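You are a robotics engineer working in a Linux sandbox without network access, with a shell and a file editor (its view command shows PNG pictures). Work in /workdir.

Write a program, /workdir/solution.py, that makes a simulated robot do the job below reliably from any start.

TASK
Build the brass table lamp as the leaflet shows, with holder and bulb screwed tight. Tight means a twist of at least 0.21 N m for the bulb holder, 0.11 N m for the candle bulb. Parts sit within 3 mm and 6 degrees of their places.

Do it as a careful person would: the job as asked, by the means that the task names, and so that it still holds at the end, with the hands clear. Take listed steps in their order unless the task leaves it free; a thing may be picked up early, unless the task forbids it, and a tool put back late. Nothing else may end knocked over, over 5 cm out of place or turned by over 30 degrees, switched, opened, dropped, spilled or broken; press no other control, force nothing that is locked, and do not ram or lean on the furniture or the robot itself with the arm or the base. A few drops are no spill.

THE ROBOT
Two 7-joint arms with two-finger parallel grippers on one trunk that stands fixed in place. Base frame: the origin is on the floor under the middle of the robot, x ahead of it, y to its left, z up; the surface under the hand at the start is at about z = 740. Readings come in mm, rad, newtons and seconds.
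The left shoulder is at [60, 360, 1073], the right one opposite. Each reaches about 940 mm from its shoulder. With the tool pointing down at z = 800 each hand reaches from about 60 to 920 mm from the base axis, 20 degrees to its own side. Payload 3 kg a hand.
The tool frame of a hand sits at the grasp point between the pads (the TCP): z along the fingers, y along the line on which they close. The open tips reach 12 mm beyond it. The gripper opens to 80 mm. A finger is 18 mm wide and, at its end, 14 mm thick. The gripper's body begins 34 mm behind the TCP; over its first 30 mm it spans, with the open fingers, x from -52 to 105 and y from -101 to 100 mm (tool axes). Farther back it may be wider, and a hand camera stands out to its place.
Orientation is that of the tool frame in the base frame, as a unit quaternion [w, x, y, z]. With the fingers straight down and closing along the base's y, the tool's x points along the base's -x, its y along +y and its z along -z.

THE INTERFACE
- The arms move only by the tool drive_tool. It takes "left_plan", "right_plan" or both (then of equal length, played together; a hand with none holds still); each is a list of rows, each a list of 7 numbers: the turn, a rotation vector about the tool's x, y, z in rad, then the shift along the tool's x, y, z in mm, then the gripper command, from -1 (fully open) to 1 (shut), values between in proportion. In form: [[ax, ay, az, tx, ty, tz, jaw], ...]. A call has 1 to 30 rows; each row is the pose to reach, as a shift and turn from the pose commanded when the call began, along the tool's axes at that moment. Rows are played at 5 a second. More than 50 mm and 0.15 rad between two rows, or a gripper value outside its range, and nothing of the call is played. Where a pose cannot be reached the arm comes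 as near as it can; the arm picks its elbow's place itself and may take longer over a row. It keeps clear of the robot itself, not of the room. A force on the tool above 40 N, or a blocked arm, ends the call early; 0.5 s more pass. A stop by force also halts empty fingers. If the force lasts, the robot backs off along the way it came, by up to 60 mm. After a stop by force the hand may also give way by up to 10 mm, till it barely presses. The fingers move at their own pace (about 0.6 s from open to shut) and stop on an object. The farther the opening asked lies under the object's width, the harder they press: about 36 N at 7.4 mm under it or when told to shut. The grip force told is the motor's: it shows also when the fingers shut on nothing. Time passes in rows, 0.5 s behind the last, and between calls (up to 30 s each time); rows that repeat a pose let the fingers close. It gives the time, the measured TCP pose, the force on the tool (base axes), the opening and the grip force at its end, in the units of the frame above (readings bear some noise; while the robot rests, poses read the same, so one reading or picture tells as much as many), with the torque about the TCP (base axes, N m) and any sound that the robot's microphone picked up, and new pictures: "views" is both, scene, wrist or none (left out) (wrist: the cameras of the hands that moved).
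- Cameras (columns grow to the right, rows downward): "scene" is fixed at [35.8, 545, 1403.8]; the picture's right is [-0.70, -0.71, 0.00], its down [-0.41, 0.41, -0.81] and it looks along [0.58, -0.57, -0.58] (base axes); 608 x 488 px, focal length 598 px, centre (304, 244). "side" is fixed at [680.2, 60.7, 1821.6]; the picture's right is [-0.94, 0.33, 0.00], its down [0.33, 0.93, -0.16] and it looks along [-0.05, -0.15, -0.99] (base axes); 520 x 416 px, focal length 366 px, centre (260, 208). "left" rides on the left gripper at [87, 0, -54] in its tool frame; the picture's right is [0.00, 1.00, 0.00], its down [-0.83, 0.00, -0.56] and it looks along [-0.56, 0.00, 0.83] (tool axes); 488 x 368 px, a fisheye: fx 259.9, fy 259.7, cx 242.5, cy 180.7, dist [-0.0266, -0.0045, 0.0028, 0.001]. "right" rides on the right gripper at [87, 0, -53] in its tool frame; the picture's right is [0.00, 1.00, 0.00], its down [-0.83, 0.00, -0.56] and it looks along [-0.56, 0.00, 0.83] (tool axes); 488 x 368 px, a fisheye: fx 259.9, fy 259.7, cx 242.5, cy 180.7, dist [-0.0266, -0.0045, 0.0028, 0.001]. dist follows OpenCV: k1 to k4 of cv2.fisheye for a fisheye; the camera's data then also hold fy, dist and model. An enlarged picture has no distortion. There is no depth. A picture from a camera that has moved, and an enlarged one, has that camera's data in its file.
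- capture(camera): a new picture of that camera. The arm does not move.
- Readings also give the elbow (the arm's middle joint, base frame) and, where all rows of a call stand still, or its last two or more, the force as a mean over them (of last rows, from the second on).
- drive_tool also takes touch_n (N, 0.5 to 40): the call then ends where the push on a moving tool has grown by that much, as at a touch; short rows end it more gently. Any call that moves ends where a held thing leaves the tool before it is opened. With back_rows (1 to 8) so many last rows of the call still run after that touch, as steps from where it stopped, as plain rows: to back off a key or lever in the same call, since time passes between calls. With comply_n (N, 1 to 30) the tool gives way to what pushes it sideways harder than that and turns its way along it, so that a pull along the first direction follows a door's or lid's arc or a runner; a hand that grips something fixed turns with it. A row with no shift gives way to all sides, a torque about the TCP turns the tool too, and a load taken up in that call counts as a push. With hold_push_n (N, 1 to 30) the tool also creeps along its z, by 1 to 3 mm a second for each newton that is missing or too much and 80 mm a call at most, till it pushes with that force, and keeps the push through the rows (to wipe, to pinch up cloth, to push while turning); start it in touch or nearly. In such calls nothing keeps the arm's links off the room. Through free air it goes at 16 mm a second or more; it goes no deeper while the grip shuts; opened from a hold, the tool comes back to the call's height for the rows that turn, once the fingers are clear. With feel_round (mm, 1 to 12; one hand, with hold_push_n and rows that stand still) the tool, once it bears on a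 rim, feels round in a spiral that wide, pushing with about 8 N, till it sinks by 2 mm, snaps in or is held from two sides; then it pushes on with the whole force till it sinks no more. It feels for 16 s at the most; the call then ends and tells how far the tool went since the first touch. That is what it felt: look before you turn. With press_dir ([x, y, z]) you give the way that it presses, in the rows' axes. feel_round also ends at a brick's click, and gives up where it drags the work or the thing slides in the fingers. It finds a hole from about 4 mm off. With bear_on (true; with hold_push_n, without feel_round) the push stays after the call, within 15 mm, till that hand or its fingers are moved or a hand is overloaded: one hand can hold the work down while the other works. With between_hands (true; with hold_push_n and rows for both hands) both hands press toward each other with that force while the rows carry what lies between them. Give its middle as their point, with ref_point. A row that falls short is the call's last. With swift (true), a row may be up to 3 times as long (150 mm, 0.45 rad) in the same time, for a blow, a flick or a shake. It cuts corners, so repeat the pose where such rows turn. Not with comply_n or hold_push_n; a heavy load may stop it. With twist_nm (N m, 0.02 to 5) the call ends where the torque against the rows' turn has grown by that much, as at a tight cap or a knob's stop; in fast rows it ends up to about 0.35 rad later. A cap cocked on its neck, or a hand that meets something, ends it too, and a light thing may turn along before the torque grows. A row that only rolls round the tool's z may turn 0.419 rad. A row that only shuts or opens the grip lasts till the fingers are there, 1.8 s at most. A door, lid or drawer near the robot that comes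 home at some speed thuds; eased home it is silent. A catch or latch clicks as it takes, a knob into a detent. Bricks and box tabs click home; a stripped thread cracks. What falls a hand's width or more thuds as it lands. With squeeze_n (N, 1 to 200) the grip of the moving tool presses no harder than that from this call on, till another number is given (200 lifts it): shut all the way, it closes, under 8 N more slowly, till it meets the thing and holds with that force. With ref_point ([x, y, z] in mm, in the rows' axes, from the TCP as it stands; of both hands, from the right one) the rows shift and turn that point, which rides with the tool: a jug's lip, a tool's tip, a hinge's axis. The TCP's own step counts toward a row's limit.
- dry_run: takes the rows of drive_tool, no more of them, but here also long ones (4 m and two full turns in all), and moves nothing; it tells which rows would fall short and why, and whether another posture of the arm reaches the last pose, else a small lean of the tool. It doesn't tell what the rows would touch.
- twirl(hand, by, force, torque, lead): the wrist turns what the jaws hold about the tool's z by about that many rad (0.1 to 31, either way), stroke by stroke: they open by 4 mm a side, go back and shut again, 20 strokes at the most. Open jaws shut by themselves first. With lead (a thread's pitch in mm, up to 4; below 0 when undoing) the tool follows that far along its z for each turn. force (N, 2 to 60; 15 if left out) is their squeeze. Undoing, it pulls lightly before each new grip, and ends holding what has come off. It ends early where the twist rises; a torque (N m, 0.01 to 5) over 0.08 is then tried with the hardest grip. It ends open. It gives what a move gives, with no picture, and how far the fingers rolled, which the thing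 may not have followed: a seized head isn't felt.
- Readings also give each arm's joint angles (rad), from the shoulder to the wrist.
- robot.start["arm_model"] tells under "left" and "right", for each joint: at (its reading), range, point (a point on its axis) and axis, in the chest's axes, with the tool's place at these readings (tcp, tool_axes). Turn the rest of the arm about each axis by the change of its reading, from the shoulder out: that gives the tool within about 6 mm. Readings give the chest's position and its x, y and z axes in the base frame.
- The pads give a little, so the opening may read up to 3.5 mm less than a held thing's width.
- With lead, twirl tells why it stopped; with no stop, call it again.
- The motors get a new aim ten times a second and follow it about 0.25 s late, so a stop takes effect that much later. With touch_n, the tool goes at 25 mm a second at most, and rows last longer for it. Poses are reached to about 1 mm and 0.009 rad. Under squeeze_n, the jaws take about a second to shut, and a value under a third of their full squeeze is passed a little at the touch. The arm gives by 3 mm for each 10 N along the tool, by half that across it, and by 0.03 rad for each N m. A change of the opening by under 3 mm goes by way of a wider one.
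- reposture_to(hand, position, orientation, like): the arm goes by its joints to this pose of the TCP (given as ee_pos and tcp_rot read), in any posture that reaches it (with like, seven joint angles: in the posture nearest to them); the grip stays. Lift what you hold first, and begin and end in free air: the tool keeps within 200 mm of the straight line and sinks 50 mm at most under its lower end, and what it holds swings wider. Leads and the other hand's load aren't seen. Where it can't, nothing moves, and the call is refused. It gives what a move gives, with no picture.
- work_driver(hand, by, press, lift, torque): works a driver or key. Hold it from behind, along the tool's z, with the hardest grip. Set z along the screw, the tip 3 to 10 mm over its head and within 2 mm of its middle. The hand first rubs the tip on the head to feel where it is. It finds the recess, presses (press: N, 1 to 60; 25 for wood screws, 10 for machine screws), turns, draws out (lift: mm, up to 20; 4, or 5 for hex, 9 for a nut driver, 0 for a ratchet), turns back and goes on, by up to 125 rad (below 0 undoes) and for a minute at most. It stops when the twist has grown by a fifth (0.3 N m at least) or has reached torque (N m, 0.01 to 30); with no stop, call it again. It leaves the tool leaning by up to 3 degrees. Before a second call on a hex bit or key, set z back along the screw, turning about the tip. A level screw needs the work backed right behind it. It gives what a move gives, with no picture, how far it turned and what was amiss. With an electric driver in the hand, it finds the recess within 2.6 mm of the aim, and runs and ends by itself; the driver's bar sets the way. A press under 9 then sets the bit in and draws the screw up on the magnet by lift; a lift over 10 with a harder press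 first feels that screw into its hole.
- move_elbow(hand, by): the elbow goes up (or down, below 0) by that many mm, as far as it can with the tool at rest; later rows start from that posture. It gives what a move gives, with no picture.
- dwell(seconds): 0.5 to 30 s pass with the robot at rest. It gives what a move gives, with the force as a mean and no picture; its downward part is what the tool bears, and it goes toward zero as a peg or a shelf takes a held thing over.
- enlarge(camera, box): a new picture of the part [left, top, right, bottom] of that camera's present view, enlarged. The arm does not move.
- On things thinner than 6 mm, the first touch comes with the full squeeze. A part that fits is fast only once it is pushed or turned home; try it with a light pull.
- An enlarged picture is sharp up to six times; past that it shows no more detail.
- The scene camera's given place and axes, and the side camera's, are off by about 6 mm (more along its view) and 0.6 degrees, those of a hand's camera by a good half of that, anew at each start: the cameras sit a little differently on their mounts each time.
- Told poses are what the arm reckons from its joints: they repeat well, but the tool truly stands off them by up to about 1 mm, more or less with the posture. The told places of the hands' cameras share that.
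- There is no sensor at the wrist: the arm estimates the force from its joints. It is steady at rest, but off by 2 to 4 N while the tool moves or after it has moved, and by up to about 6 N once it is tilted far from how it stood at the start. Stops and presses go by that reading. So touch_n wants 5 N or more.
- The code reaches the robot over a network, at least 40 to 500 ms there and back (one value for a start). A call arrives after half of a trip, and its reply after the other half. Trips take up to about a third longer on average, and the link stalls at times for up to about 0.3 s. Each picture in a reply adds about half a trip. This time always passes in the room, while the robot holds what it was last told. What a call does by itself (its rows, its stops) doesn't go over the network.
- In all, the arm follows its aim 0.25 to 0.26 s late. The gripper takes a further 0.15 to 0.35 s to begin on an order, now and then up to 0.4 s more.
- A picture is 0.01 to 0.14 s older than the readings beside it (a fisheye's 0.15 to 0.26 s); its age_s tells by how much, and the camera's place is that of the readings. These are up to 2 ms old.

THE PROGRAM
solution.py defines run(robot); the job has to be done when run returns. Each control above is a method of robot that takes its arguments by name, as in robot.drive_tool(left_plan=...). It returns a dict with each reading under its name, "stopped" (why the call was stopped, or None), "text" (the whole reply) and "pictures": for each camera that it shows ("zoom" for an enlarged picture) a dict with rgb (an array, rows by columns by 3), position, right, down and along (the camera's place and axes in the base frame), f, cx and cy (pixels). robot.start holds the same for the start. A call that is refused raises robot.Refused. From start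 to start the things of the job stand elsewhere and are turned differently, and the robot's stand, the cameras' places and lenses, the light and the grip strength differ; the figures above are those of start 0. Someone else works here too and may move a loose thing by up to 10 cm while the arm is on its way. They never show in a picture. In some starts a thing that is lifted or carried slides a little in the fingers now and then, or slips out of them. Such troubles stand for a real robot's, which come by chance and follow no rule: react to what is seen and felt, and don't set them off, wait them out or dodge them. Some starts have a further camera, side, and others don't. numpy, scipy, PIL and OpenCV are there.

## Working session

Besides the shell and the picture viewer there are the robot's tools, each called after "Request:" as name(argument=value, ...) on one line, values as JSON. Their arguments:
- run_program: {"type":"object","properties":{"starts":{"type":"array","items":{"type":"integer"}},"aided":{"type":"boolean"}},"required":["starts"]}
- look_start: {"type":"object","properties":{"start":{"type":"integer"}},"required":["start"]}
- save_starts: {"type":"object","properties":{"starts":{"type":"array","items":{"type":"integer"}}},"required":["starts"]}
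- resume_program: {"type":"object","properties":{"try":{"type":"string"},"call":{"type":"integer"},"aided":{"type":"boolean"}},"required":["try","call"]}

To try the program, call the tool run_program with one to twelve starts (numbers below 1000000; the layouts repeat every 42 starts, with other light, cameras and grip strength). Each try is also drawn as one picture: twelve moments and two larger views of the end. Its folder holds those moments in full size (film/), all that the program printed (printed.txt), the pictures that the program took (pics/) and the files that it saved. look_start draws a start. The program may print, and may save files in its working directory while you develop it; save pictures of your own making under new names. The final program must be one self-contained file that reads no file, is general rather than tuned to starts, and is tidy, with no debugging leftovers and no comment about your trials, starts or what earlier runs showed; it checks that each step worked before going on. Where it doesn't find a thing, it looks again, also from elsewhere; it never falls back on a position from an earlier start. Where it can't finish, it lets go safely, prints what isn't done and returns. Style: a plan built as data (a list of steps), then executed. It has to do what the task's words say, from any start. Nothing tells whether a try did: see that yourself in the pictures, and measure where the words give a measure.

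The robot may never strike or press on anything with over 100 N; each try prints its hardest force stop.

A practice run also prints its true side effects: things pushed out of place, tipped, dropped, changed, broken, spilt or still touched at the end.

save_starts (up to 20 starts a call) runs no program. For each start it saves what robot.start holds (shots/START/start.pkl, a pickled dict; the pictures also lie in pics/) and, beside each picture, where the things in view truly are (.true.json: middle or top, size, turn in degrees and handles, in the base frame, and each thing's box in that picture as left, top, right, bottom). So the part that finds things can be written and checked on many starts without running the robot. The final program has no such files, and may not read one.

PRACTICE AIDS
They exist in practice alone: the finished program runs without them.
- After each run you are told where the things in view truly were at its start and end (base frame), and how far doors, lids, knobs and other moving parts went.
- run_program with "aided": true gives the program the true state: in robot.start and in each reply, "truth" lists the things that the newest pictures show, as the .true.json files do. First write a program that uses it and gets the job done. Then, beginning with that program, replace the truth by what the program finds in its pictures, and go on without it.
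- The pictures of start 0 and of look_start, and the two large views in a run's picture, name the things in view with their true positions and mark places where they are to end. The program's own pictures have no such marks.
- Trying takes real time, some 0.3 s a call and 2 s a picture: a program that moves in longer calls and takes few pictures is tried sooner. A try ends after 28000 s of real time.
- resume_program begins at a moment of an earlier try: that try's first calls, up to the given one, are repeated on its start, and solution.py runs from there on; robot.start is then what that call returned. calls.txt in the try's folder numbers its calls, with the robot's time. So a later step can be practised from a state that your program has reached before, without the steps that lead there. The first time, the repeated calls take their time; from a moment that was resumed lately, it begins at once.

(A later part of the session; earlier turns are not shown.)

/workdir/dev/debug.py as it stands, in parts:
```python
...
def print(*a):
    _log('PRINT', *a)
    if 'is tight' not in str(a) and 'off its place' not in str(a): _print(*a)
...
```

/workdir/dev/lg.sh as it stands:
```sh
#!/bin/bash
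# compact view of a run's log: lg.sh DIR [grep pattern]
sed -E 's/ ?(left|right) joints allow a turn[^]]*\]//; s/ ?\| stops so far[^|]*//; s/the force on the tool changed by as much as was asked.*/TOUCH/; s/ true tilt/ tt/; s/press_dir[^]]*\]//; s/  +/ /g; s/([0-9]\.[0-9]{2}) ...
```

Request:
run_program(starts=[7,14,28,5,16,11,24,39,41,20], aided=true)

```text
start 7: the program ran to its end; ended at 1151 s after 651 calls; force stops 0; side effects: none; picture: runs/021_start7/film.png
truly, at the start (base frame, mm): lamp foot middle [558.0, -94.0, 821.0], turned -62.0 degrees; lamp collar middle [395.0, -6.0, 751.0], turned 128.0 degrees; fluted column middle [618.0, 222.0, 768.0], turned 83.0 degrees; china bead middle [683.0, -28.0, 753.0], turned -43.0 degrees; wooden sleeve middle [690.0, -113.0, 750.0], turned 39.0 degrees; brass cup middle [399.0, -191.0, 747.0], turned -174.0 degrees; glass chimney middle [428.0, -284.0, 796.0], turned 120.0 degrees; pleated shade middle [638.0, -488.0, 793.0], turned -144.0 degrees; bulb holder middle [333.0, -326.0, 760.0], turned -108.0 degrees; candle bulb middle [723.0, -237.0, 785.0], turned -176.0 degrees; parts board middle [609.0, -342.0, 754.0], turned -89.0 degrees; peg board middle [550.0, 100.0, 751.0], turned -90.0 degrees; leaflet middle [837.0, 35.0, 873.0], turned -88.0 degrees
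truly, at the end (base frame, mm): lamp foot middle [558.0, -94.0, 821.0], turned -63.0 degrees; lamp collar middle [559.0, -94.0, 775.0], turned 118.0 degrees; fluted column middle [559.0, -93.0, 814.0], turned 61.0 degrees; china bead middle [558.0, -94.0, 855.0], turned 6.0 degrees; wooden sleeve middle [559.0, -93.0, 878.0], turned 100.0 degrees; brass cup middle [558.0, -93.0, 895.0], turned 164.0 degrees; glass chimney middle [559.0, -93.0, 948.0], turned 140.0 degrees; pleated shade middle [559.0, -94.0, 981.0], turned -144.0 degrees; bulb holder middle [558.0, -94.0, 912.0], turned -100.0 degrees; candle bulb middle [558.0, -94.0, 951.0], turned -157.0 degrees; parts board middle [609.0, -342.0, 754.0], turned -89.0 degrees
Slide the cup on, open side up: the cup is not where it was.
The lamp is built.

start 14: the program ran to its end; ended at 1336 s after 627 calls; force stops 0; side effects: none; picture: runs/021_start14/film.png
truly, at the start (base frame, mm): lamp foot middle [598.0, -93.0, 821.0], turned 23.0 degrees; lamp collar middle [387.0, -31.0, 751.0], turned -98.0 degrees; fluted column middle [369.0, 65.0, 768.0], turned -96.0 degrees; china bead middle [544.0, 255.0, 753.0], turned -30.0 degrees; wooden sleeve middle [704.0, 120.0, 750.0], turned -77.0 degrees; brass cup middle [688.0, -236.0, 757.0], turned -151.0 degrees; glass chimney middle [342.0, -348.0, 796.0], turned -24.0 degrees; pleated shade middle [644.0, -422.0, 797.0], turned 11.0 degrees; bulb holder middle [435.0, -163.0, 760.0], turned 175.0 degrees; candle bulb middle [439.0, -318.0, 775.0], turned -33.0 degrees; peg board middle [550.0, 100.0, 751.0], turned -90.0 degrees; parts board middle [590.0, -315.0, 754.0], turned -90.0 degrees; leaflet middle [871.0, -40.0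, 873.0], turned -84.0 degrees
truly, at the end (base frame, mm): lamp foot middle [599.0, -92.0, 821.0], turned 22.0 degrees; lamp collar middle [598.0, -92.0, 775.0], turned -109.0 degrees; fluted column middle [598.0, -92.0, 814.0], turned -124.0 degrees; china bead middle [599.0, -92.0, 855.0], turned -53.0 degrees; wooden sleeve middle [599.0, -91.0, 878.0], turned -130.0 degrees; brass cup middle [599.0, -92.0, 895.0], turned -132.0 degrees; glass chimney middle [599.0, -93.0, 948.0], turned 54.0 degrees; pleated shade middle [598.0, -92.0, 981.0], turned 51.0 degrees; bulb holder middle [599.0, -92.0, 912.0], turned -8.0 degrees; candle bulb middle [599.0, -92.0, 951.0], turned -8.0 degrees; parts board middle [590.0, -315.0, 754.0], turned -90.0 degrees
Slide the column on, narrow end up: the column has slipped from the fingers.
Stand the chimney in the cup: the chimney has slipped from the fingers.
The lamp is built.

start 28: the program ran to its end; ended at 1023 s after 511 calls; force stops 0; side effects: none; picture: runs/021_start28/film.png
truly, at the start (base frame, mm): lamp foot middle [422.0, -51.0, 821.0], turned 69.0 degrees; lamp collar middle [682.0, 171.0, 761.0], turned -4.0 degrees; fluted column middle [567.0, -77.0, 768.0], turned 165.0 degrees; china bead middle [419.0, 121.0, 753.0], turned -3.0 degrees; wooden sleeve middle [453.0, 218.0, 750.0], turned -92.0 degrees; brass cup middle [316.0, -305.0, 747.0], turned -118.0 degrees; glass chimney middle [561.0, -191.0, 806.0], turned 19.0 degrees; pleated shade middle [659.0, -419.0, 794.0], turned -29.0 degrees; bulb holder middle [353.0, -189.0, 760.0], turned 1.0 degrees; candle bulb middle [434.0, -189.0, 775.0], turned -134.0 degrees; peg board middle [600.0, 146.0, 751.0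], turned -102.0 degrees; parts board middle [595.0, -288.0, 754.0], turned -87.0 degrees
truly, at the end (base frame, mm): lamp foot middle [422.0, -52.0, 821.0], turned 67.0 degrees; lamp collar middle [422.0, -51.0, 775.0], turned -45.0 degrees; fluted column middle [422.0, -52.0, 814.0], turned 145.0 degrees; china bead middle [421.0, -52.0, 855.0], turned -24.0 degrees; wooden sleeve middle [421.0, -52.0, 878.0], turned -134.0 degrees; brass cup middle [421.0, -51.0, 895.0], turned -111.0 degrees; glass chimney middle [422.0, -52.0, 948.0], turned 40.0 degrees; pleated shade middle [422.0, -52.0, 981.0], turned -33.0 degrees; bulb holder middle [422.0, -52.0, 912.0], turned 5.0 degrees; candle bulb middle [422.0, -52.0, 951.0], turned -105.0 degrees; parts board middle [595.0, -288.0, 754.0], turned -87.0 degrees
The lamp is built.

start 5: the program ran to its end; ended at 1029 s after 538 calls; force stops 0; side effects: none; picture: runs/021_start5/film.png
truly, at the start (base frame, mm): lamp foot middle [562.0, 104.0, 821.0], turned 154.0 degrees; lamp collar middle [792.0, 155.0, 751.0], turned -115.0 degrees; fluted column middle [892.0, 128.0, 768.0], turned -18.0 degrees; china bead middle [569.0, 292.0, 763.0], turned 32.0 degrees; wooden sleeve middle [635.0, 357.0, 760.0], turned 157.0 degrees; brass cup middle [546.0, -47.0, 747.0], turned -119.0 degrees; glass chimney middle [746.0, 71.0, 796.0], turned -67.0 degrees; pleated shade middle [820.0, -128.0, 797.0], turned -88.0 degrees; bulb holder middle [675.0, -141.0, 770.0], turned -179.0 degrees; candle bulb middle [671.0, -265.0, 775.0], turned 127.0 degrees; parts board middle [740.0, -115.0, 754.0], turned -90.0 degrees; peg board middle [656.0, 341.0, 751.0], turned -105.0 degrees
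truly, at the end (base frame, mm): lamp foot middle [562.0, 103.0, 821.0], turned 151.0 degrees; lamp collar middle [563.0, 103.0, 775.0], turned 142.0 degrees; fluted column middle [563.0, 103.0, 814.0], turned -131.0 degrees; china bead middle [562.0, 103.0, 855.0], turned -22.0 degrees; wooden sleeve middle [562.0, 104.0, 878.0], turned 118.0 degrees; brass cup middle [563.0, 103.0, 895.0], turned -122.0 degrees; glass chimney middle [563.0, 103.0, 948.0], turned -77.0 degrees; pleated shade middle [564.0, 104.0, 981.0], turned -37.0 degrees; bulb holder middle [562.0, 103.0, 912.0], turned 173.0 degrees; candle bulb middle [562.0, 103.0, 951.0], turned 155.0 degrees
The lamp is built.

start 16: the program ran to its end; ended at 1207 s after 530 calls; force stops 0; side effects: none; picture: runs/021_start16/film.png
truly, at the start (base frame, mm): lamp foot middle [540.0, 50.0, 821.0], turned -90.0 degrees; lamp collar middle [701.0, 146.0, 751.0], turned 41.0 degrees; fluted column middle [533.0, 209.0, 778.0], turned 43.0 degrees; china bead middle [368.0, 268.0, 757.0], turned -84.0 degrees; wooden sleeve middle [693.0, 247.0, 750.0], turned -104.0 degrees; brass cup middle [334.0, -180.0, 747.0], turned 108.0 degrees; glass chimney middle [398.0, 76.0, 796.0], turned -168.0 degrees; pleated shade middle [650.0, -286.0, 797.0], turned -97.0 degrees; bulb holder middle [646.0, 14.0, 760.0], turned -139.0 degrees; candle bulb middle [428.0, -138.0, 775.0], turned 5.0 degrees; parts board middle [605.0, -185.0, 754.0], turned -95.0 degrees; peg board middle [472.0, 264.0, 751.0], turned -103.0 degrees; leaflet middle [888.0, 22.0, 873.0], turned -92.0 degrees
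truly, at the end (base frame, mm): lamp foot middle [540.0, 50.0, 821.0], turned -90.0 degrees; lamp collar middle [540.0, 51.0, 775.0], turned 21.0 degrees; fluted column middle [540.0, 50.0, 814.0], turned 23.0 degrees; china bead middle [540.0, 50.0, 855.0], turned 52.0 degrees; wooden sleeve middle [539.0, 50.0, 878.0], turned -126.0 degrees; brass cup middle [540.0, 50.0, 895.0], turned 116.0 degrees; glass chimney middle [540.0, 50.0, 948.0], turned -179.0 degrees; pleated shade middle [540.0, 51.0, 981.0], turned -67.0 degrees; bulb holder middle [540.0, 50.0, 912.0], turned -174.0 degrees; candle bulb middle [540.0, 50.0, 951.0], turned 4.0 degrees; peg board middle [472.0, 264.0, 751.0], turned -103.0 degrees
The lamp is built.

start 11: the program ran to its end; ended at 1394 s after 722 calls; force stops 0; side effects: none; picture: runs/021_start11/film.png
truly, at the start (base frame, mm): lamp foot middle [593.0, -8.0, 821.0], turned -97.0 degrees; lamp collar middle [722.0, 239.0, 751.0], turned -115.0 degrees; fluted column middle [627.0, 354.0, 768.0], turned 169.0 degrees; china bead middle [401.0, -6.0, 753.0], turned -115.0 degrees; wooden sleeve middle [484.0, 236.0, 750.0], turned 95.0 degrees; brass cup middle [716.0, 47.0, 747.0], turned 64.0 degrees; glass chimney middle [336.0, -137.0, 796.0], turned -177.0 degrees; pleated shade middle [767.0, -309.0, 794.0], turned 111.0 degrees; bulb holder middle [467.0, 109.0, 760.0], turned -46.0 degrees; candle bulb middle [631.0, -292.0, 785.0], turned 158.0 degrees; peg board middle [594.0, 197.0, 751.0], turned -88.0 degrees; parts board middle [647.0, -254.0, 754.0], turned -80.0 degrees; leaflet middle [871.0, 116.0, 873.0], turned -91.0 degrees
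truly, at the end (base frame, mm): lamp foot middle [593.0, -8.0, 821.0], turned -98.0 degrees; lamp collar middle [593.0, -8.0, 775.0], turned -166.0 degrees; fluted column middle [593.0, -7.0, 814.0], turned 120.0 degrees; china bead middle [593.0, -8.0, 855.0], turned -124.0 degrees; wooden sleeve middle [593.0, -8.0, 878.0], turned 60.0 degrees; brass cup middle [593.0, -8.0, 895.0], turned 15.0 degrees; glass chimney middle [592.0, -8.0, 948.0], turned -177.0 degrees; pleated shade middle [593.0, -8.0, 981.0], turned -149.0 degrees; bulb holder middle [593.0, -8.0, 912.0], turned -82.0 degrees; candle bulb middle [593.0, -8.0, 951.0], turned -163.0 degrees
Slide the column on, narrow end up: the column has slipped from the fingers.
Slide the column on, narrow end up: the column is not where it was.
Slide the cup on, open side up: the cup has slipped from the fingers.
Stand the chimney in the cup: the chimney has slipped from the fingers.
The lamp is built.

start 24: the program ran to its end; ended at 1313 s after 573 calls; force stops 0; side effects: none; picture: runs/021_start24/film.png
truly, at the start (base frame, mm): lamp foot middle [633.0, -8.0, 821.0], turned -92.0 degrees; lamp collar middle [527.0, 132.0, 751.0], turned -164.0 degrees; fluted column middle [847.0, -48.0, 768.0], turned 19.0 degrees; china bead middle [745.0, 92.0, 753.0], turned -52.0 degrees; wooden sleeve middle [440.0, 190.0, 750.0], turned 134.0 degrees; brass cup middle [478.0, -99.0, 747.0], turned -53.0 degrees; glass chimney middle [642.0, -151.0, 806.0], turned -122.0 degrees; pleated shade middle [726.0, -318.0, 797.0], turned 44.0 degrees; bulb holder middle [741.0, -55.0, 760.0], turned 149.0 degrees; candle bulb middle [499.0, 16.0, 775.0], turned -58.0 degrees; peg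 board middle [650.0, 200.0, 751.0], turned -90.0 degrees; parts board middle [698.0, -253.0, 754.0], turned -97.0 degrees
truly, at the end (base frame, mm): lamp foot middle [633.0, -7.0, 821.0], turned -93.0 degrees; lamp collar middle [633.0, -7.0, 775.0], turned -149.0 degrees; fluted column middle [633.0, -8.0, 814.0], turned 88.0 degrees; china bead middle [633.0, -7.0, 855.0], turned -59.0 degrees; wooden sleeve middle [633.0, -8.0, 878.0], turned 122.0 degrees; brass cup middle [634.0, -7.0, 895.0], turned -55.0 degrees; glass chimney middle [634.0, -8.0, 948.0], turned -101.0 degrees; pleated shade middle [633.0, -8.0, 981.0], turned 74.0 degrees; bulb holder middle [633.0, -7.0, 912.0], turned -178.0 degrees; candle bulb middle [633.0, -7.0, 951.0], turned -79.0 degrees
Slide the collar onto the rod: the collar has slipped from the fingers.
The lamp is built.

start 39: the program ran to its end; ended at 1109 s after 575 calls; force stops 0; side effects: none; picture: runs/021_start39/film.png
truly, at the start (base frame, mm): lamp foot middle [517.0, -41.0, 821.0], turned 125.0 degrees; lamp collar middle [804.0, 135.0, 751.0], turned 28.0 degrees; fluted column middle [754.0, -50.0, 768.0], turned -99.0 degrees; china bead middle [661.0, 78.0, 763.0], turned 149.0 degrees; wooden sleeve middle [684.0, -48.0, 750.0], turned -99.0 degrees; brass cup middle [563.0, -206.0, 747.0], turned -86.0 degrees; glass chimney middle [836.0, 45.0, 796.0], turned -149.0 degrees; pleated shade middle [808.0, -425.0, 794.0], turned -135.0 degrees; bulb holder middle [658.0, -246.0, 770.0], turned -104.0 degrees; candle bulb middle [624.0, -175.0, 775.0], turned -97.0 degrees; peg board middle [641.0, 160.0, 751.0], turned -96.0 degrees; parts board middle [755.0, -280.0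, 754.0], turned -92.0 degrees
truly, at the end (base frame, mm): lamp foot middle [517.0, -41.0, 821.0], turned 125.0 degrees; lamp collar middle [517.0, -42.0, 775.0], turned 7.0 degrees; fluted column middle [516.0, -41.0, 814.0], turned -88.0 degrees; china bead middle [518.0, -41.0, 855.0], turned 138.0 degrees; wooden sleeve middle [517.0, -41.0, 878.0], turned -89.0 degrees; brass cup middle [518.0, -42.0, 895.0], turned -46.0 degrees; glass chimney middle [517.0, -42.0, 948.0], turned 151.0 degrees; pleated shade middle [519.0, -43.0, 981.0], turned -90.0 degrees; bulb holder middle [517.0, -41.0, 912.0], turned 103.0 degrees; candle bulb middle [517.0, -41.0, 951.0], turned -77.0 degrees
Set the shade on the chimney: the shade is not where it was.
The lamp is built.

start 41: the program ran to its end; ended at 1331 s after 589 calls; force stops 0; side effects: none; picture: runs/021_start41/film.png
truly, at the start (base frame, mm): lamp foot middle [648.0, 94.0, 821.0], turned 84.0 degrees; lamp collar middle [664.0, 444.0, 751.0], turned -13.0 degrees; fluted column middle [594.0, 413.0, 753.0], turned -172.0 degrees; china bead middle [718.0, 274.0, 763.0], turned 38.0 degrees; wooden sleeve middle [735.0, 418.0, 750.0], turned 31.0 degrees; brass cup middle [823.0, 141.0, 747.0], turned 109.0 degrees; glass chimney middle [854.0, 32.0, 796.0], turned 69.0 degrees; pleated shade middle [801.0, -257.0, 795.0], turned 12.0 degrees; bulb holder middle [481.0, -24.0, 760.0], turned -85.0 degrees; candle bulb middle [633.0, -254.0, 775.0], turned -146.0 degrees; peg board middle [676.0, 282.0, 751.0], turned -85.0 degrees
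truly, at the end (base frame, mm): lamp foot middle [648.0, 94.0, 821.0], turned 83.0 degrees; lamp collar middle [648.0, 94.0, 775.0], turned -38.0 degrees; fluted column middle [649.0, 93.0, 814.0], turned 147.0 degrees; china bead middle [648.0, 93.0, 855.0], turned 27.0 degrees; wooden sleeve middle [648.0, 94.0, 878.0], turned 5.0 degrees; brass cup middle [648.0, 94.0, 895.0], turned 67.0 degrees; glass chimney middle [648.0, 93.0, 948.0], turned 109.0 degrees; pleated shade middle [648.0, 93.0, 981.0], turned -1.0 degrees; bulb holder middle [648.0, 94.0, 912.0], turned -87.0 degrees; candle bulb middle [648.0, 94.0, 951.0], turned -127.0 degrees
Slide the cup on, open side up: the cup has slipped from the fingers.
Stand the chimney in the cup: the right arm did not get through.
The lamp is built.

start 20: the program ran to its end; ended at 1506 s after 785 calls; force stops 1, the hardest at 40 N; side effects: none; picture: runs/021_start20/film.png
truly, at the start (base frame, mm): lamp foot middle [601.0, 24.0, 821.0], turned 2.0 degrees; lamp collar middle [458.0, -7.0, 751.0], turned 78.0 degrees; fluted column middle [449.0, 247.0, 753.0], turned -69.0 degrees; china bead middle [495.0, 384.0, 757.0], turned 27.0 degrees; wooden sleeve middle [706.0, -29.0, 750.0], turned 60.0 degrees; brass cup middle [427.0, -94.0, 747.0], turned -127.0 degrees; glass chimney middle [729.0, 120.0, 796.0], turned 98.0 degrees; pleated shade middle [626.0, -329.0, 796.0], turned 162.0 degrees; bulb holder middle [738.0, -111.0, 770.0], turned 164.0 degrees; candle bulb middle [497.0, -312.0, 775.0], turned -16.0 degrees; parts board middle [636.0, -207.0, 754.0], turned -89.0 degrees; peg board middle [562.0, 290.0, 751.0], turned -76.0 degrees
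truly, at the end (base frame, mm): lamp foot middle [601.0, 23.0, 821.0], turned 2.0 degrees; lamp collar middle [601.0, 24.0, 775.0], turned 86.0 degrees; fluted column middle [601.0, 23.0, 814.0], turned 82.0 degrees; china bead middle [601.0, 23.0, 855.0], turned 56.0 degrees; wooden sleeve middle [601.0, 24.0, 878.0], turned 39.0 degrees; brass cup middle [601.0, 23.0, 895.0], turned -108.0 degrees; glass chimney middle [601.0, 24.0, 948.0], turned 75.0 degrees; pleated shade middle [600.0, 24.0, 981.0], turned 166.0 degrees; bulb holder middle [601.0, 23.0, 912.0], turned 9.0 degrees; candle bulb middle [601.0, 23.0, 951.0], turned 23.0 degrees; peg board middle [563.0, 289.0, 751.0], turned -76.0 degrees
Slide the column on, narrow end up: the column has slipped from the fingers.
Slide the column on, narrow end up: the left arm did not get through.
Slide the bead on: the bead has slipped from the fingers.
Slide the bead on: the bead has slipped from the fingers.
Set the shade on the chimney: the shade has slipped from the fingers.
The lamp is built.
```

```bash
cd /workdir; for s in 14 11 24 41 20; do echo "== $s"; dev/lg.sh runs/021_start$s '.' 235 | grep -E -B6 "PRINT.*(slipped|through)" | grep -E "pick|sunk|drive_tool|PRINT|held \[" | cut -c1-235; done
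```

```text
== 14
 138 278.1 pick 0.8s right [368.4 65.8 789.1] yaw 100 lean 0 held [ 0. 0. 21.] [0. 0.] open 41 gaps [ 7. 20. 20.]
 143 288.6 sunk [368.6 65.7 789.4] True short 0.3 F [-1.3 1.6 0. ]
 149 297.9 PRINT Slide the column on, narrow end up: the column has slipped from the fingers.
 487 1075.9 pick 2.8s right [ 342.5 -348.4 840.6] yaw 10 lean 20 held [-14.4 0. 42.5] [19.6 0. ] open 64 gaps [ 7. 20. 20.]
 493 1095.4 sunk [ 341.9 -348.5 840.4] True short -0.2 F [0.2 0.4 0.1]
 503 1109.4 drive_tool {} [386.4, -271.0, 949.0] F [-0.4, 2.4, -0.4] gap 23.7 stopped in row 8 (right hand): the held thing left the tool; the commanded pose is now the measured one
 504 1111.2 PRINT Stand the chimney in the cup: the chimney has slipped from the fingers.
== 11
 129 229.0 pick 0.6s left [626.3 353.6 788.8] yaw -50 lean 0 held [ 0. 0. 21.] [0. 0.] open 41 gaps [ 7. 20. 20.]
 134 242.1 sunk [626.3 353.4 789.2] True short 0.4 F [0.3 1.4 1.6]
 138 248.0 PRINT Slide the column on, narrow end up: the column has slipped from the fingers.
 352 605.4 pick 0.6s left [715.4 46.9 757.6] yaw -30 lean 0 held [ 0. 0. 10.5] [0. 0.] open 72 gaps [ 5.6 7. 16.2]
 358 622.8 sunk [715.3 46.3 757.3] True short -0.3 F [0.7 1.1 1.2]
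 364 630.4 drive_tool {} [702.5, 39.7, 925.1] F [1.0, 1.0, 1.2] gap 0.0 stopped in row 8 (left hand): the held thing left the tool; the commanded pose is now the measured one
 365 631.9 PRINT Slide the cup on, open side up: the cup has slipped from the fingers.
 609 1197.3 pick 2.4s right [ 336.3 -137. 840.5] yaw 80 lean 0 held [ 0. 0. 45.] [0. 0.] open 64 gaps [ 7. 20. 20.]
 614 1212.2 sunk [ 335.9 -136.8 840.4] True short -0.1 F [-1.8 -0.9 -0.8]
 617 1217.7 drive_tool {} [335.7, -136.4, 865.2] F [2.2, -1.1, -0.9] gap 9.4 stopped in row 5 (right hand): the held thing left the tool; the commanded pose is now the measured one
 618 1219.3 PRINT Stand the chimney in the cup: the chimney has slipped from the fingers.
== 24
 91 190.5 pick 5.2s left [526.7 132.1 755.5] yaw -130 lean 0 held [0. 0. 5.] [0. 0.] open 62 gaps [3.5 5.1 7.3]
 96 209.9 sunk [526.7 131.4 755.4] True short -0.1 F [-1.8 0.3 -1.3]
 102 219.2 drive_tool {} [538.0, 116.5, 921.5] F [-0.1, -0.3, -1.3] gap 0.0 stopped in row 8 (left hand): the held thing left the tool; the commanded pose is now the measured one
 103 220.9 PRINT Slide the collar onto the rod: the collar has slipped from the fingers.
== 41
 264 505.1 pick 1.0s left [821.2 141.3 757.8] yaw -20 lean 10 held [ 0.3 0. 10.5] [-9.9 0. ] open 72 gaps [ 4.3 7. 18.4]
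 270 525.3 sunk [821.4 141.1 757.5] True short -0.3 F [1.8 0.9 1.6]
 273 531.5 drive_tool {} [821.5, 141.2, 783.2] F [0.9, -0.1, 0.2] gap 0.0 stopped in row 5 (left hand): the held thing left the tool; the commanded pose is now the measured one
 274 533.3 PRINT Slide the cup on, open side up: the cup has slipped from the fingers.
 495 1132.1 drive_tool {'touch_n': 6} [855.1, 30.7, 845.0] F [0.1, 1.5, -0.6] gap 64.4 the right forearm leant on something, up to 12 N
 496 1133.6 drive_tool {'touch_n': 6} [854.2, 32.1, 842.0] F [1.7, 0.2, -1.7] gap 64.4 the right forearm leant on something, up to 15 N
 496 1133.6 sunk [854.2 32.1 842. ] True short 1.7 F [ 1.7 0.2 -1.7]
 497 1135.0 drive_tool {} [852.0, 32.1, 834.7] F [-1.4, -0.6, -2.9] gap 64.4 the right forearm leant on something, up to 15 N
 497 1135.0 PRINT Stand the chimney in the cup: the right arm did not get through.
== 20
 135 242.8 pick 8.5s left [430.5 241.7 757.7] yaw 16 lean 12 held [-17.7 0. 9.1] [56.4 0. ] open 41 gaps [ 3.9 7. 20. ]
 141 267.9 sunk [430.5 241.9 757.9] True short 0.2 F [ 1.8 -1.9 -1. ]
 145 273.6 PRINT Slide the column on, narrow end up: the column has slipped from the fingers.
 187 350.7 sunk [429.6 241.5 757.6] True short -0.0 F [ 0. -1.2 0.3]
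 196 369.0 drive_tool {} [595.5, 40.6, 981.2] F [1.1, -0.7, -1.1] gap 24.7 left hand out of reach, approached as far as the arm can: row 14 (row 14: joint 1 at its end (1 is at the shoulder); short by 3.0 mm and 0.07 rad)
 196 369.0 PRINT Slide the column on, narrow end up: the left arm did not get through.
 236 439.8 pick 1.7s left [494.2 386.1 761.6] yaw -67 lean 28 held [0. 0. 6.] [49.6 0. ] open 50 gaps [6.5 7.2 8. ]
 241 456.6 sunk [495.1 386.3 762.1] True short 0.5 F [ 0.6 -1. 1.8]
 249 467.8 PRINT Slide the bead on: the bead has slipped from the fingers.
 285 521.5 pick 1.7s left [495.2 385.9 759.1] yaw -67 lean 24 held [0. 0. 3.] [53.8 0. ] open 50 gaps [4.2 6. 7.2]
 290 538.8 sunk [495.3 385.7 759.1] True short 0.0 F [ 0.5 -1.9 0.6]
 295 546.6 drive_tool {} [494.8, 385.6, 784.5] F [-0.1, -2.0, 1.5] gap 0.0 stopped in row 5 (left hand): the force on the tool passed its limit at 40 N (the readings are from after the stop); the commanded pose is now the measured one
 296 548.0 PRINT Slide the bead on: the bead has slipped from the fingers.
 694 1355.6 pick 1.5s right [ 623.9 -400.7 829.4] yaw 40 lean 0 held [ 0. 0. 42.] [0. 0.] open 30 gaps [ 4.3 20. 20. ]
 699 1369.7 sunk [ 623.6 -401.2 829.6] True short 0.2 F [ 2.1 -0.6 -1. ]
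 705 1376.7 drive_tool {} [562.8, -250.7, 954.6] F [-0.6, -0.4, -0.6] gap 0.0 stopped in row 9 (right hand): the held thing left the tool; the commanded pose is now the measured one
 706 1378.2 PRINT Set the shade on the chimney: the shade has slipped from the fingers.
```

```bash
cd /workdir; for s in 7 14 28 5 16 11 24 39 41 20; do echo "== $s"; dev/lg.sh runs/021_start$s '.' 175 | awk '/do Set the shade/{f=1} f' | grep -E "fit_held|sunk|fit_mounted|TOUCH" | tail -5; done; grep -h "heard" runs/021_start*/log.txt | grep -o "heard: [a-z]*" | sort | uniq -c; grep -h unwound runs/021_start20/log.txt | head -8; grep -h "reposture_to" runs/021_start*/log.txt | cut -c1-250 | head -3
```

```text
== 7
 629 1114.2 sunk [ 638.8 -493.8 835.3] True short -0.1 F [ 0.6 -0.6 0.1]
 639 1129.4 fit_held 0.2s score 0.68 shade at [ 558.3 -94.3 1071.2] tilt 0.2 | err [ 0.3 -0.3 0.2] tt 0
 641 1135.3 drive_tool {'touch_n': 6} [559.5, -94.2, 1023.1] F [2.2, -0.2, 0.1] gap 15.9 stopped in row 17 (right hand): TOUCH
 641 1135.3 sunk [ 559.5 -94.2 1023.1] True short 3.1 F [ 2.2 -0.2 0.1]
 649 1145.5 fit_mounted 0.1s score 0.65 shade at [559.5 -94.1 981.2] tilt 0.1 | err [ 0.5 -0.1 0.2] tt 0
== 14
 605 1296.0 sunk [ 643.8 -422.1 839.6] True short 0.5 F [-0.8 2.7 0.6]
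 615 1312.2 fit_held 0.2s score 0.64 shade at [ 598.2 -91.8 1071.1] tilt 0.3 | err [0.2 0.2 0.1] tt 0
 617 1318.8 drive_tool {'touch_n': 6} [598.4, -92.0, 1022.7] F [1.0, 2.2, 0.0] gap 15.9 stopped in row 17 (right hand): TOUCH
 617 1318.8 sunk [ 598.4 -92. 1022.7] True short 2.7 F [1. 2.2 0. ]
 625 1330.5 fit_mounted 0.1s score 0.62 shade at [598.4 -92. 980.7] tilt 0.1 | err [ 0.4 -0. -0.3] tt 0
== 28
 486 978.8 sunk [ 657.7 -424.1 837.1] True short 0.8 F [-0.6 0.1 1.2]
 498 997.2 fit_held 0.2s score 0.62 shade at [ 421.5 -53.2 1070.5] tilt 0.2 | err [-0.5 -0.2 -0.5] tt 0
 500 1003.3 drive_tool {'touch_n': 6} [421.6, -52.6, 1022.9] F [-0.1, -0.7, 2.5] gap 15.7 stopped in row 17 (right hand): TOUCH
 500 1003.3 sunk [ 421.6 -52.6 1022.9] True short 2.9 F [-0.1 -0.7 2.5]
 508 1013.8 fit_mounted 0.1s score 0.61 shade at [421.5 -52.9 980.8] tilt 0.2 | err [-0.5 -0.9 -0.2] tt 0
== 5
 508 981.0 sunk [ 819.9 -129.7 839.2] True short -0.3 F [ 0.7 -0.1 -1.8]
 522 1000.8 fit_held 0.2s score 0.57 shade at [ 563.6 105. 1069.2] tilt 0.1 | err [ 0.6 -0. -0.8] tt 0
 527 1010.2 drive_tool {'touch_n': 6} [563.9, 103.1, 1024.0] F [0.2, -0.6, -0.7] gap 16.0 stopped in row 17 (right hand): TOUCH
 527 1010.2 sunk [ 563.9 103.1 1024. ] True short 3.9 F [ 0.2 -0.6 -0.7]
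 535 1020.4 fit_mounted 0.1s score 0.68 shade at [564. 103.5 981.1] tilt 0.0 | err [ 0. -0.5 0.1] tt 0
== 16
 505 1156.0 sunk [ 649.9 -286.3 838.8] True short -0.5 F [-0.7 -0.9 1.7]
 515 1174.1 fit_held 0.2s score 0.63 shade at [ 540.1 51.2 1070.3] tilt 0.4 | err [ 0.1 0.2 -0.7] tt 0
 519 1184.2 drive_tool {'touch_n': 6} [539.9, 50.7, 1023.5] F [0.6, -0.2, 1.6] gap 15.8 stopped in row 17 (right hand): TOUCH
 519 1184.2 sunk [ 539.9 50.7 1023.5] True short 3.5 F [ 0.6 -0.2 1.6]
 527 1197.1 fit_mounted 0.1s score 0.63 shade at [540.1 50.9 981. ] tilt 0.1 | err [ 0.1 -0.1 0. ] tt 0
== 11
 700 1354.8 sunk [ 771.8 -310.4 836.8] True short 0.2 F [ 1.6 0.4 -0.9]
 710 1371.0 fit_held 0.2s score 0.68 shade at [ 592.2 -7.1 1070.2] tilt 0.4 | err [ 0.2 -0.1 0.2] tt 0
 712 1377.1 drive_tool {'touch_n': 6} [593.5, -7.5, 1023.6] F [1.3, -1.4, -0.1] gap 16.0 stopped in row 17 (right hand): TOUCH
 712 1377.1 sunk [ 593.5 -7.5 1023.6] True short 3.6 F [ 1.3 -1.4 -0.1]
 720 1388.3 fit_mounted 0.1s score 0.66 shade at [593.5 -8. 981. ] tilt 0.1 | err [ 0.5 -0. 0. ] tt 0
== 24
 547 1263.1 sunk [ 725.7 -317.8 839.1] True short -0.2 F [ 0.7 -0.5 0.5]
 557 1280.7 fit_held 0.2s score 0.63 shade at [ 633.9 -6.2 1069.6] tilt 0.0 | err [-0.1 0.8 -0.4] tt 0
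 563 1293.8 drive_tool {'touch_n': 6} [633.3, -7.5, 1023.4] F [-0.5, -0.8, 1.9] gap 15.9 stopped in row 17 (right hand): TOUCH
 563 1293.8 sunk [ 633.3 -7.5 1023.4] True short 3.4 F [-0.5 -0.8 1.9]
 571 1306.0 fit_mounted 0.1s score 0.66 shade at [633.2 -7.6 981.2] tilt 0.1 | err [0.2 0.4 0.2] tt 0
== 39
 549 1070.3 sunk [ 772.1 -506.8 828.9] True short 0.2 F [ 1.5 -0.3 1.9]
 559 1083.8 fit_held 0.2s score 0.64 shade at [ 519.8 -43.1 1061.6] tilt 0.5 | err [ 0.8 -1.1 1.6] tt 1
 565 1094.1 drive_tool {'touch_n': 6} [518.4, -44.9, 1032.2] F [0.8, 1.2, 1.2] gap 15.5 stopped in row 17 (right hand): TOUCH
 565 1094.1 sunk [ 518.4 -44.9 1032.2] True short 3.5 F [0.8 1.2 1.2]
 573 1104.1 fit_mounted 0.1s score 0.62 shade at [519. -43.5 981.2] tilt 0.2 | err [-0. -0.5 0.2] tt 0
== 41
 562 1277.1 sunk [ 801.9 -264.3 836.8] True short 0.1 F [-1. -3.1 -0.5]
 576 1300.5 fit_held 0.2s score 0.64 shade at [ 647.2 89.2 1070.3] tilt 4.2 | err [ 0.2 -0.8 -0.7] tt 4
 578 1307.6 sunk [ 649. 92.4 1023.8] True short 2.3 F [-1.3 -1.1 3.4]
 586 1320.8 fit_mounted 0.1s score 0.64 shade at [648.7 91.5 980.5] tilt 0.0 | err [ 0.7 -1.5 -0.5] tt 0
== 20
 760 1464.2 sunk [ 604.7 -377.4 835.1] True short 0.6 F [ 0.4 -0.5 -0.7]
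 769 1477.0 fit_held 0.2s score 0.56 shade at [ 599. 25.5 1069.4] tilt 0.9 | err [-0. 0.5 -0.6] tt 1
 774 1486.7 drive_tool {'touch_n': 6} [599.6, 24.7, 1023.4] F [1.2, -1.1, -1.2] gap 15.9 stopped in row 17 (right hand): TOUCH
 774 1486.7 sunk [ 599.6 24.7 1023.4] True short 3.4 F [ 1.2 -1.1 -1.2]
 782 1497.5 fit_mounted 0.1s score 0.60 shade at [599.8 25.4 980.9] tilt 0.2 | err [-0.2 1.4 -0.1] tt 0
      6 heard: thud
   2    3.4    unwound left [ 379.8  440.  1099.6] [-12. -41.  -1. 152.  -1.  69. -13.]
   4    7.6    unwound right [ 380.2 -439.4 1099.8] [-12. -41.  -2. 152.  -1.  69. -13.]
  14   23.4    unwound right [ 379.9 -440.2 1100.1] [-16. -41.   2. 152.   1.  69. -15.]
  24   41.3    unwound left [ 380.   439.9 1100.2] [-13. -41.  -1. 152.  -0.  69. -14.]
  42   74.3    unwound right [ 380.2 -439.4 1099.7] [-12. -41.  -1. 152.  -1.  69. -13.]
  68  116.0    unwound left [ 380.2  440.2 1099.9] [-13. -41.  -1. 152.  -1.  69. -13.]
  78  149.0    unwound right [ 380.4 -440.2 1099.8] [-16. -41.   1. 152.   1.  69. -15.]
  93  186.4    unwound right [ 380.  -439.8 1099.6] [-12. -41.  -1. 152.  -1.  69. -13.]
```

```bash
cd /workdir; dev/lg.sh runs/021_start39 '.' 175 | awk '/do Set the shade/{f=1} f' | grep -Ev "unwind|unwound|recheck|back_off" | tail -22; echo; for d in runs/02[01]_start*; do dev/lg.sh $d '.' 175 | awk '/do Set the shade/{f=1} f' | grep -E "fit_pose.*foot|fit_mounted" | tail -2 | python3 -c "
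import sys,re,numpy as np
L=[[np.array(x.split(),float) for x in re.findall(r'\[([^]]*)\]',l)] for l in sys.stdin]
if len(L)==2: m=L[1][0]-L[0][0]; t=m-(L[1][1]-L[0][1]); print('$d','seen',m[:2].round(1),'true',t[:2].round(0))"; done
```

```text
 543 1058.7 identify 2.9s score 0.67 shade at [ 772.1 -507.1 786.7] tilt 0.0 | err [-0.9 -1.1 -0.3] tt 0
 543 1058.7 grasp shade 
 544 1058.7 pick 0.1s right [ 772.1 -507.1 828.7] yaw 30 lean 0 held [ 0. 0. 42.] [0. 0.] open 30 gaps [ 4.3 20. 20. ]
 547 1066.9 fit_pose 0.1s score 0.50 shade at [ 772. -506.9 786.8] tilt 0.1 | err [-1. -0.9 -0.2] tt 0
 548 1068.3 sink 
 549 1070.3 sunk [ 772.1 -506.8 828.9] True short 0.2 F [ 1.5 -0.3 1.9]
 554 1075.7 measure_foot right 
 557 1080.9 fit_pose 0.2s score 0.60 foot at [518.7 -43.9 820.5] tilt 0.0 | err [ 1.7 -2.9 -0.5] tt 0
 558 1083.8 measure_grip right
 559 1083.8 fit_held 0.2s score 0.64 shade at [ 519.8 -43.1 1061.6] tilt 0.5 | err [ 0.8 -1.1 1.6] tt 1
 559 1083.8 held [-0.7 -0.4 50.8] axis deg [-0.5 -0.1] gap 15.5 j [ -3. 0. 37. 112. -0. 68. -45.]
 564 1090.1 sink 
 565 1094.1 drive_tool {'touch_n': 6} [518.4, -44.9, 1032.2] F [0.8, 1.2, 1.2] gap 15.5 stopped in row 17 (right hand): TOUCH
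 565 1094.1 sunk [ 518.4 -44.9 1032.2] True short 3.5 F [0.8 1.2 1.2]
 565 1094.1 let_go right
 567 1096.9 inspect Set the shade on the chimney
 573 1104.1 fit_pose 0.3s score 0.57 foot at [517.3 -42.5 820.5] tilt 0.0 | err [ 0.3 -1.5 -0.5] tt 0
 573 1104.1 fit_pose 0.1s score 0.57 foot at [517.3 -42.6 820.8] tilt 0.0 | err [ 0.3 -1.6 -0.2] tt 0
 573 1104.1 fit_mounted 0.1s score 0.62 shade at [519. -43.5 981.2] tilt 0.2 | err [-0. -0.5 0.2] tt 0
 573 1104.1 do Take the hands away
 575 1109.2 PRINT The lamp is built.
 575 1109.2 end cpu 133

runs/020_start12 seen [0.4 0.8] true [-0.  2.]
runs/020_start13 seen [0.6 0.7] true [0. 2.]
runs/020_start15 seen [-0.8  0.1] true [-1.  1.]
runs/020_start18 seen [-0.2  0.4] true [-0.  1.]
runs/020_start19 seen [0.7 1.5] true [1. 2.]
runs/020_start2 seen [-0.5 -0.5] true [-1. -1.]
runs/020_start22 seen [0.3 1.3] true [0. 1.]
runs/020_start36 seen [ 0.5 -0.9] true [ 0. -1.]
runs/021_start11 seen [0.6 0. ] true [0. 0.]
runs/021_start14 seen [-0.2  0.4] true [-1.  0.]
runs/021_start16 seen [ 0.3 -0.2] true [0. 1.]
runs/021_start20 seen [-0.8  0.5] true [-1.  1.]
runs/021_start24 seen [ 0.1 -0.7] true [ 0. -1.]
runs/021_start28 seen [ 0.2 -0.3] true [-0.  0.]
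runs/021_start39 seen [ 1.7 -0.9] true [ 2. -2.]
runs/021_start41 seen [ 0.4 -1.2] true [ 0. -1.]
runs/021_start5 seen [1.1 0.4] true [2. 1.]
runs/021_start7 seen [ 0.2 -0.5] true [1. 0.]
```

```bash
cd /workdir; dev/lg.sh runs/021_start41 '.' 215 | awk '/do Stand the chimney/{f=1} /do Set the shade/{f=0} f' | grep -Ev "unwind|recheck" | head -40; grep -l "leant" runs/*/log.txt; echo; dev/lg.sh runs/021_start20 '.' 215 | awk '/do Slide the bead/{f=1} /do Slide the sleeve/{f=0} f' | grep -Ev "unwind|unwound|recheck|back_off" | head -40; grep -n "squeeze_n" runs/021_start20/log.txt | sed -n 2,7p | cut -c1-200; ls runs/021_start41 runs/021_start41/film
```

```text
 471 1075.0 do Stand the chimney in the cup
 471 1075.0 back_off
 474 1084.9 unwound right [ 380.2 -440. 1100.2] [ 19. -47. -28. 151. -21. 74. 6.]
 474 1084.9 confirm chimney 
 486 1101.8 identify 2.3s score 0.68 chimney at [853.8 31.9 795.7] tilt 0.0 | err [-0.2 -0.1 -0.3] tt 0
 486 1101.8 grasp chimney 
 489 1120.4 unwound left [ 380. 440.2 1100.2] [-13. -41. -1. 152. -1. 69. -14.]
 490 1120.4 pick 4.8s right [852.5 31.1 840.3] yaw 30 lean 30 held [21. 0. 39.4] [-28.6 0. ] open 64 gaps [ 7. 14.7 20. ]
 493 1127.7 fit_pose 0.1s score 0.54 chimney at [855. 32.4 795.9] tilt 0.0 | err [ 1. 0.4 -0.1] tt 0
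 494 1129.8 sink 
 495 1132.1 drive_tool {'touch_n': 6} [855.1, 30.7, 845.0] F [0.1, 1.5, -0.6] gap 64.4 the right forearm leant on something, up to 12 N
 496 1133.6 drive_tool {'touch_n': 6} [854.2, 32.1, 842.0] F [1.7, 0.2, -1.7] gap 64.4 the right forearm leant on something, up to 15 N
 496 1133.6 sunk [854.2 32.1 842. ] True short 1.7 F [ 1.7 0.2 -1.7]
 497 1135.0 drive_tool {} [852.0, 32.1, 834.7] F [-1.4, -0.6, -2.9] gap 64.4 the right forearm leant on something, up to 15 N
 497 1135.0 PRINT Stand the chimney in the cup: the right arm did not get through.
 497 1135.0 back_off
 498 1137.1 drive_tool {} [851.3, 32.7, 899.9] F [1.3, 0.5, -3.7] gap 64.4 the right forearm leant on something, up to 5 N
 500 1143.5 unwound right [ 379.8 -439.7 1099.4] [ 20. -47. -28. 151. -21. 74. 6.]
 500 1143.5 confirm chimney 
 512 1160.9 identify 2.1s score 0.67 chimney at [853.8 31.8 795.8] tilt 0.0 | err [-0.2 -0.2 -0.2] tt 0
 512 1160.9 grasp chimney 
 515 1178.8 unwound left [ 380.3 439.8 1099.8] [-13. -41. -1. 152. -0. 69. -13.]
 516 1178.8 pick 4.1s right [852.8 30.1 840.1] yaw 60 lean 40 held [27. 0. 35.2] [-36.8 0. ] open 64 gaps [ 7. 20. 20.]
 519 1185.6 fit_pose 0.1s score 0.67 chimney at [854.3 33.1 796. ] tilt 0.0 | err [ 0.3 1.1 -0. ] tt 0
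 520 1187.8 sink 
 521 1190.0 sunk [853. 31.8 840.4] True short 0.3 F [-0.6 -1.1 -1.5]
 525 1195.5 measure_foot right 
 529 1204.6 fit_pose 0.2s score 0.55 foot at [647.9 92. 820.5] tilt 0.0 | err [-0.1 -2. -0.5] tt 0
 530 1210.5 measure_grip right
 531 1210.5 fit_held 0.2s score 0.71 chimney at [ 648.2 92.1 1062.6] tilt 0.4 | err [0.2 1.1 0.6] tt 1
 531 1210.5 held [26.8 0.2 35.2] axis deg [-36.8 0. ] gap 49.7 j [ 51. 30. -28. 82. 56. 68. -93.]
 532 1213.0 sink 
 534 1219.7 drive_tool {'touch_n': 6} [648.2, 91.3, 992.8] F [-2.4, -3.5, -0.9] gap 49.7 stopped in row 2 (right hand): TOUCH
 534 1219.7 sunk [648.2 91.3 992.8] True short 3.6 F [-2.4 -3.5 -0.9]
 534 1219.7 let_go right
 536 1223.3 inspect Stand the chimney in the cup
 542 1232.7 fit_pose 0.3s score 0.59 foot at [648.8 93.4 820.5] tilt 0.0 | err [ 0.8 -0.6 -0.5] tt 0
 542 1232.7 fit_pose 0.1s score 0.58 foot at [648.8 93.3 820.7] tilt 0.0 | err [ 0.8 -0.7 -0.3] tt 0
 542 1232.7 fit_mounted 0.1s score 0.62 chimney at [647.4 93.3 947.9] tilt 0.0 | err [ 0.4 -0.7 -0.1] tt 0
runs/021_start41/log.txt

 220 420.2 do Slide the bead on
 223 427.5 confirm bead 
 235 439.8 identify 5.3s score 0.60 bead at [495.3 383.5 756.3] tilt 88.3 | err [ 0.3 -0.5 -0.7] tt 88
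 235 439.8 grasp bead 
 236 439.8 pick 1.7s left [494.2 386.1 761.6] yaw -67 lean 28 held [0. 0. 6.] [49.6 0. ] open 50 gaps [6.5 7.2 8. ]
 239 453.0 fit_pose 0.1s score 0.72 bead at [495.9 383.4 756.2] tilt 88.3 | err [ 0.9 -0.6 -0.8] tt 88
 240 454.6 sink 
 241 456.6 sunk [495.1 386.3 762.1] True short 0.5 F [ 0.6 -1. 1.8]
 249 467.8 PRINT Slide the bead on: the bead has slipped from the fingers.
 252 475.9 survey
 270 502.7 sightings 1.0s score 0.60 bead at [494.2 385. 762.9] tilt 90.0 | err [-1.8 0. 5.9] tt 94
 270 502.7 confirm bead 
 284 521.5 identify 6.2s score 0.61 bead at [495.7 384.7 756.4] tilt 94.4 | err [-0.3 -0.3 -0.6] tt 94
 284 521.5 grasp bead 
 285 521.5 pick 1.7s left [495.2 385.9 759.1] yaw -67 lean 24 held [0. 0. 3.] [53.8 0. ] open 50 gaps [4.2 6. 7.2]
 288 535.2 fit_pose 0.1s score 0.68 bead at [495.9 384.1 756.3] tilt 94.4 | err [-0.1 -0.9 -0.7] tt 94
 289 536.7 sink 
 290 538.8 sunk [495.3 385.7 759.1] True short 0.0 F [ 0.5 -1.9 0.6]
 295 546.6 drive_tool {} [494.8, 385.6, 784.5] F [-0.1, -2.0, 1.5] gap 0.0 stopped in row 5 (left hand): the force on the tool passed its limit at 40 N (the readings are from after the stop); the commanded pose is n
 296 548.0 PRINT Slide the bead on: the bead has slipped from the fingers.
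 299 556.2 survey
 317 583.1 sightings 1.1s score 0.59 bead at [502. 376.8 762.9] tilt 90.0 | err [-1. -0.2 5.9] tt 94
 317 583.1 confirm bead 
 331 601.8 identify 5.7s score 0.58 bead at [503.3 377.4 756.3] tilt 94.3 | err [ 0.3 0.4 -0.7] tt 94
 331 601.8 grasp bead 
 332 601.8 pick 1.7s left [502.3 379.6 761.7] yaw -68 lean 24 held [0. 0. 6.] [53.8 0. ] open 50 gaps [3.6 6.9 7.2]
 335 614.9 fit_pose 0.1s score 0.69 bead at [503.6 376.8 756.2] tilt 94.3 | err [ 0.6 -0.2 -0.8] tt 94
 336 616.4 sink 
 337 618.5 sunk [502.6 378.5 762.3] True short 0.6 F [ 1.4 -1.3 0.8]
 341 623.3 measure_foot left 
 344 627.5 fit_pose 0.2s score 0.53 foot at [601.3 23.8 820.5] tilt 0.0 | err [ 0.3 -0.2 -0.5] tt 0
 345 633.0 measure_grip left
 346 633.0 fit_held 0.2s score 0.77 bead at [601.1 23.3 934.3] tilt 0.3 | err [ 0.1 0.3 -0.7] tt 0
 346 633.0 held [-0.2 -0.1 6. ] axis deg [53.9 0.1] gap 32.8 j [ 50. 53. -2. 69. -50. 108. -46.]
 350 638.6 sink 
 351 642.4 drive_tool {'touch_n': 6} [600.7, 18.3, 856.7] F [0.7, 1.5, -0.1] gap 32.8 stopped in row 16 (left hand): TOUCH
 351 642.4 sunk [600.7 18.3 856.7] True short 2.5 F [ 0.7 1.5 -0.1]
 351 642.4 let_go left
 353 645.5 inspect Slide the bead on
 359 654.4 fit_pose 0.3s score 0.60 foot at [601. 23.5 820.5] tilt 0.0 | err [-0. -0.5 -0.5] tt 0
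102: 143  270.6    drive_tool {'squeeze_n': 35.0} [430.5, 241.9, 757.9] F [1.7, -1.4, -0.5] gap 24.7 
122: 189  353.4    drive_tool {'squeeze_n': 35.0} [430.2, 241.5, 757.7] F [0.1, -1.0, 0.3] gap 24.7 
156: 247  464.3    drive_tool {'squeeze_n': 35.0} [495.0, 385.1, 761.5] F [1.3, -1.4, -0.5] gap 32.8 
176: 294  544.4    drive_tool {'squeeze_n': 35.0} [495.2, 385.3, 759.4] F [-0.1, -1.6, 0.5] gap 32.8 
197: 339  621.6    drive_tool {'squeeze_n': 35.0} [502.8, 379.2, 761.1] F [0.1, -1.7, 0.2] gap 32.8 
223: 386  701.2    drive_tool {'squeeze_n': 35.0} [705.7, -28.1, 757.7] F [1.1, -1.4, -0.4] gap 21.3 
runs/021_start41:
calls.txt
cases.pkl
film
film.png
log.txt
pics
printed.txt
solution.py

runs/021_start41/film:
00_0s.png
01_53s.png
02_105s.png
03_198s.png
04_312s.png
05_486s.png
06_842s.png
07_865s.png
08_996s.png
09_1055s.png
10_1118s.png
11_1331s.png
```

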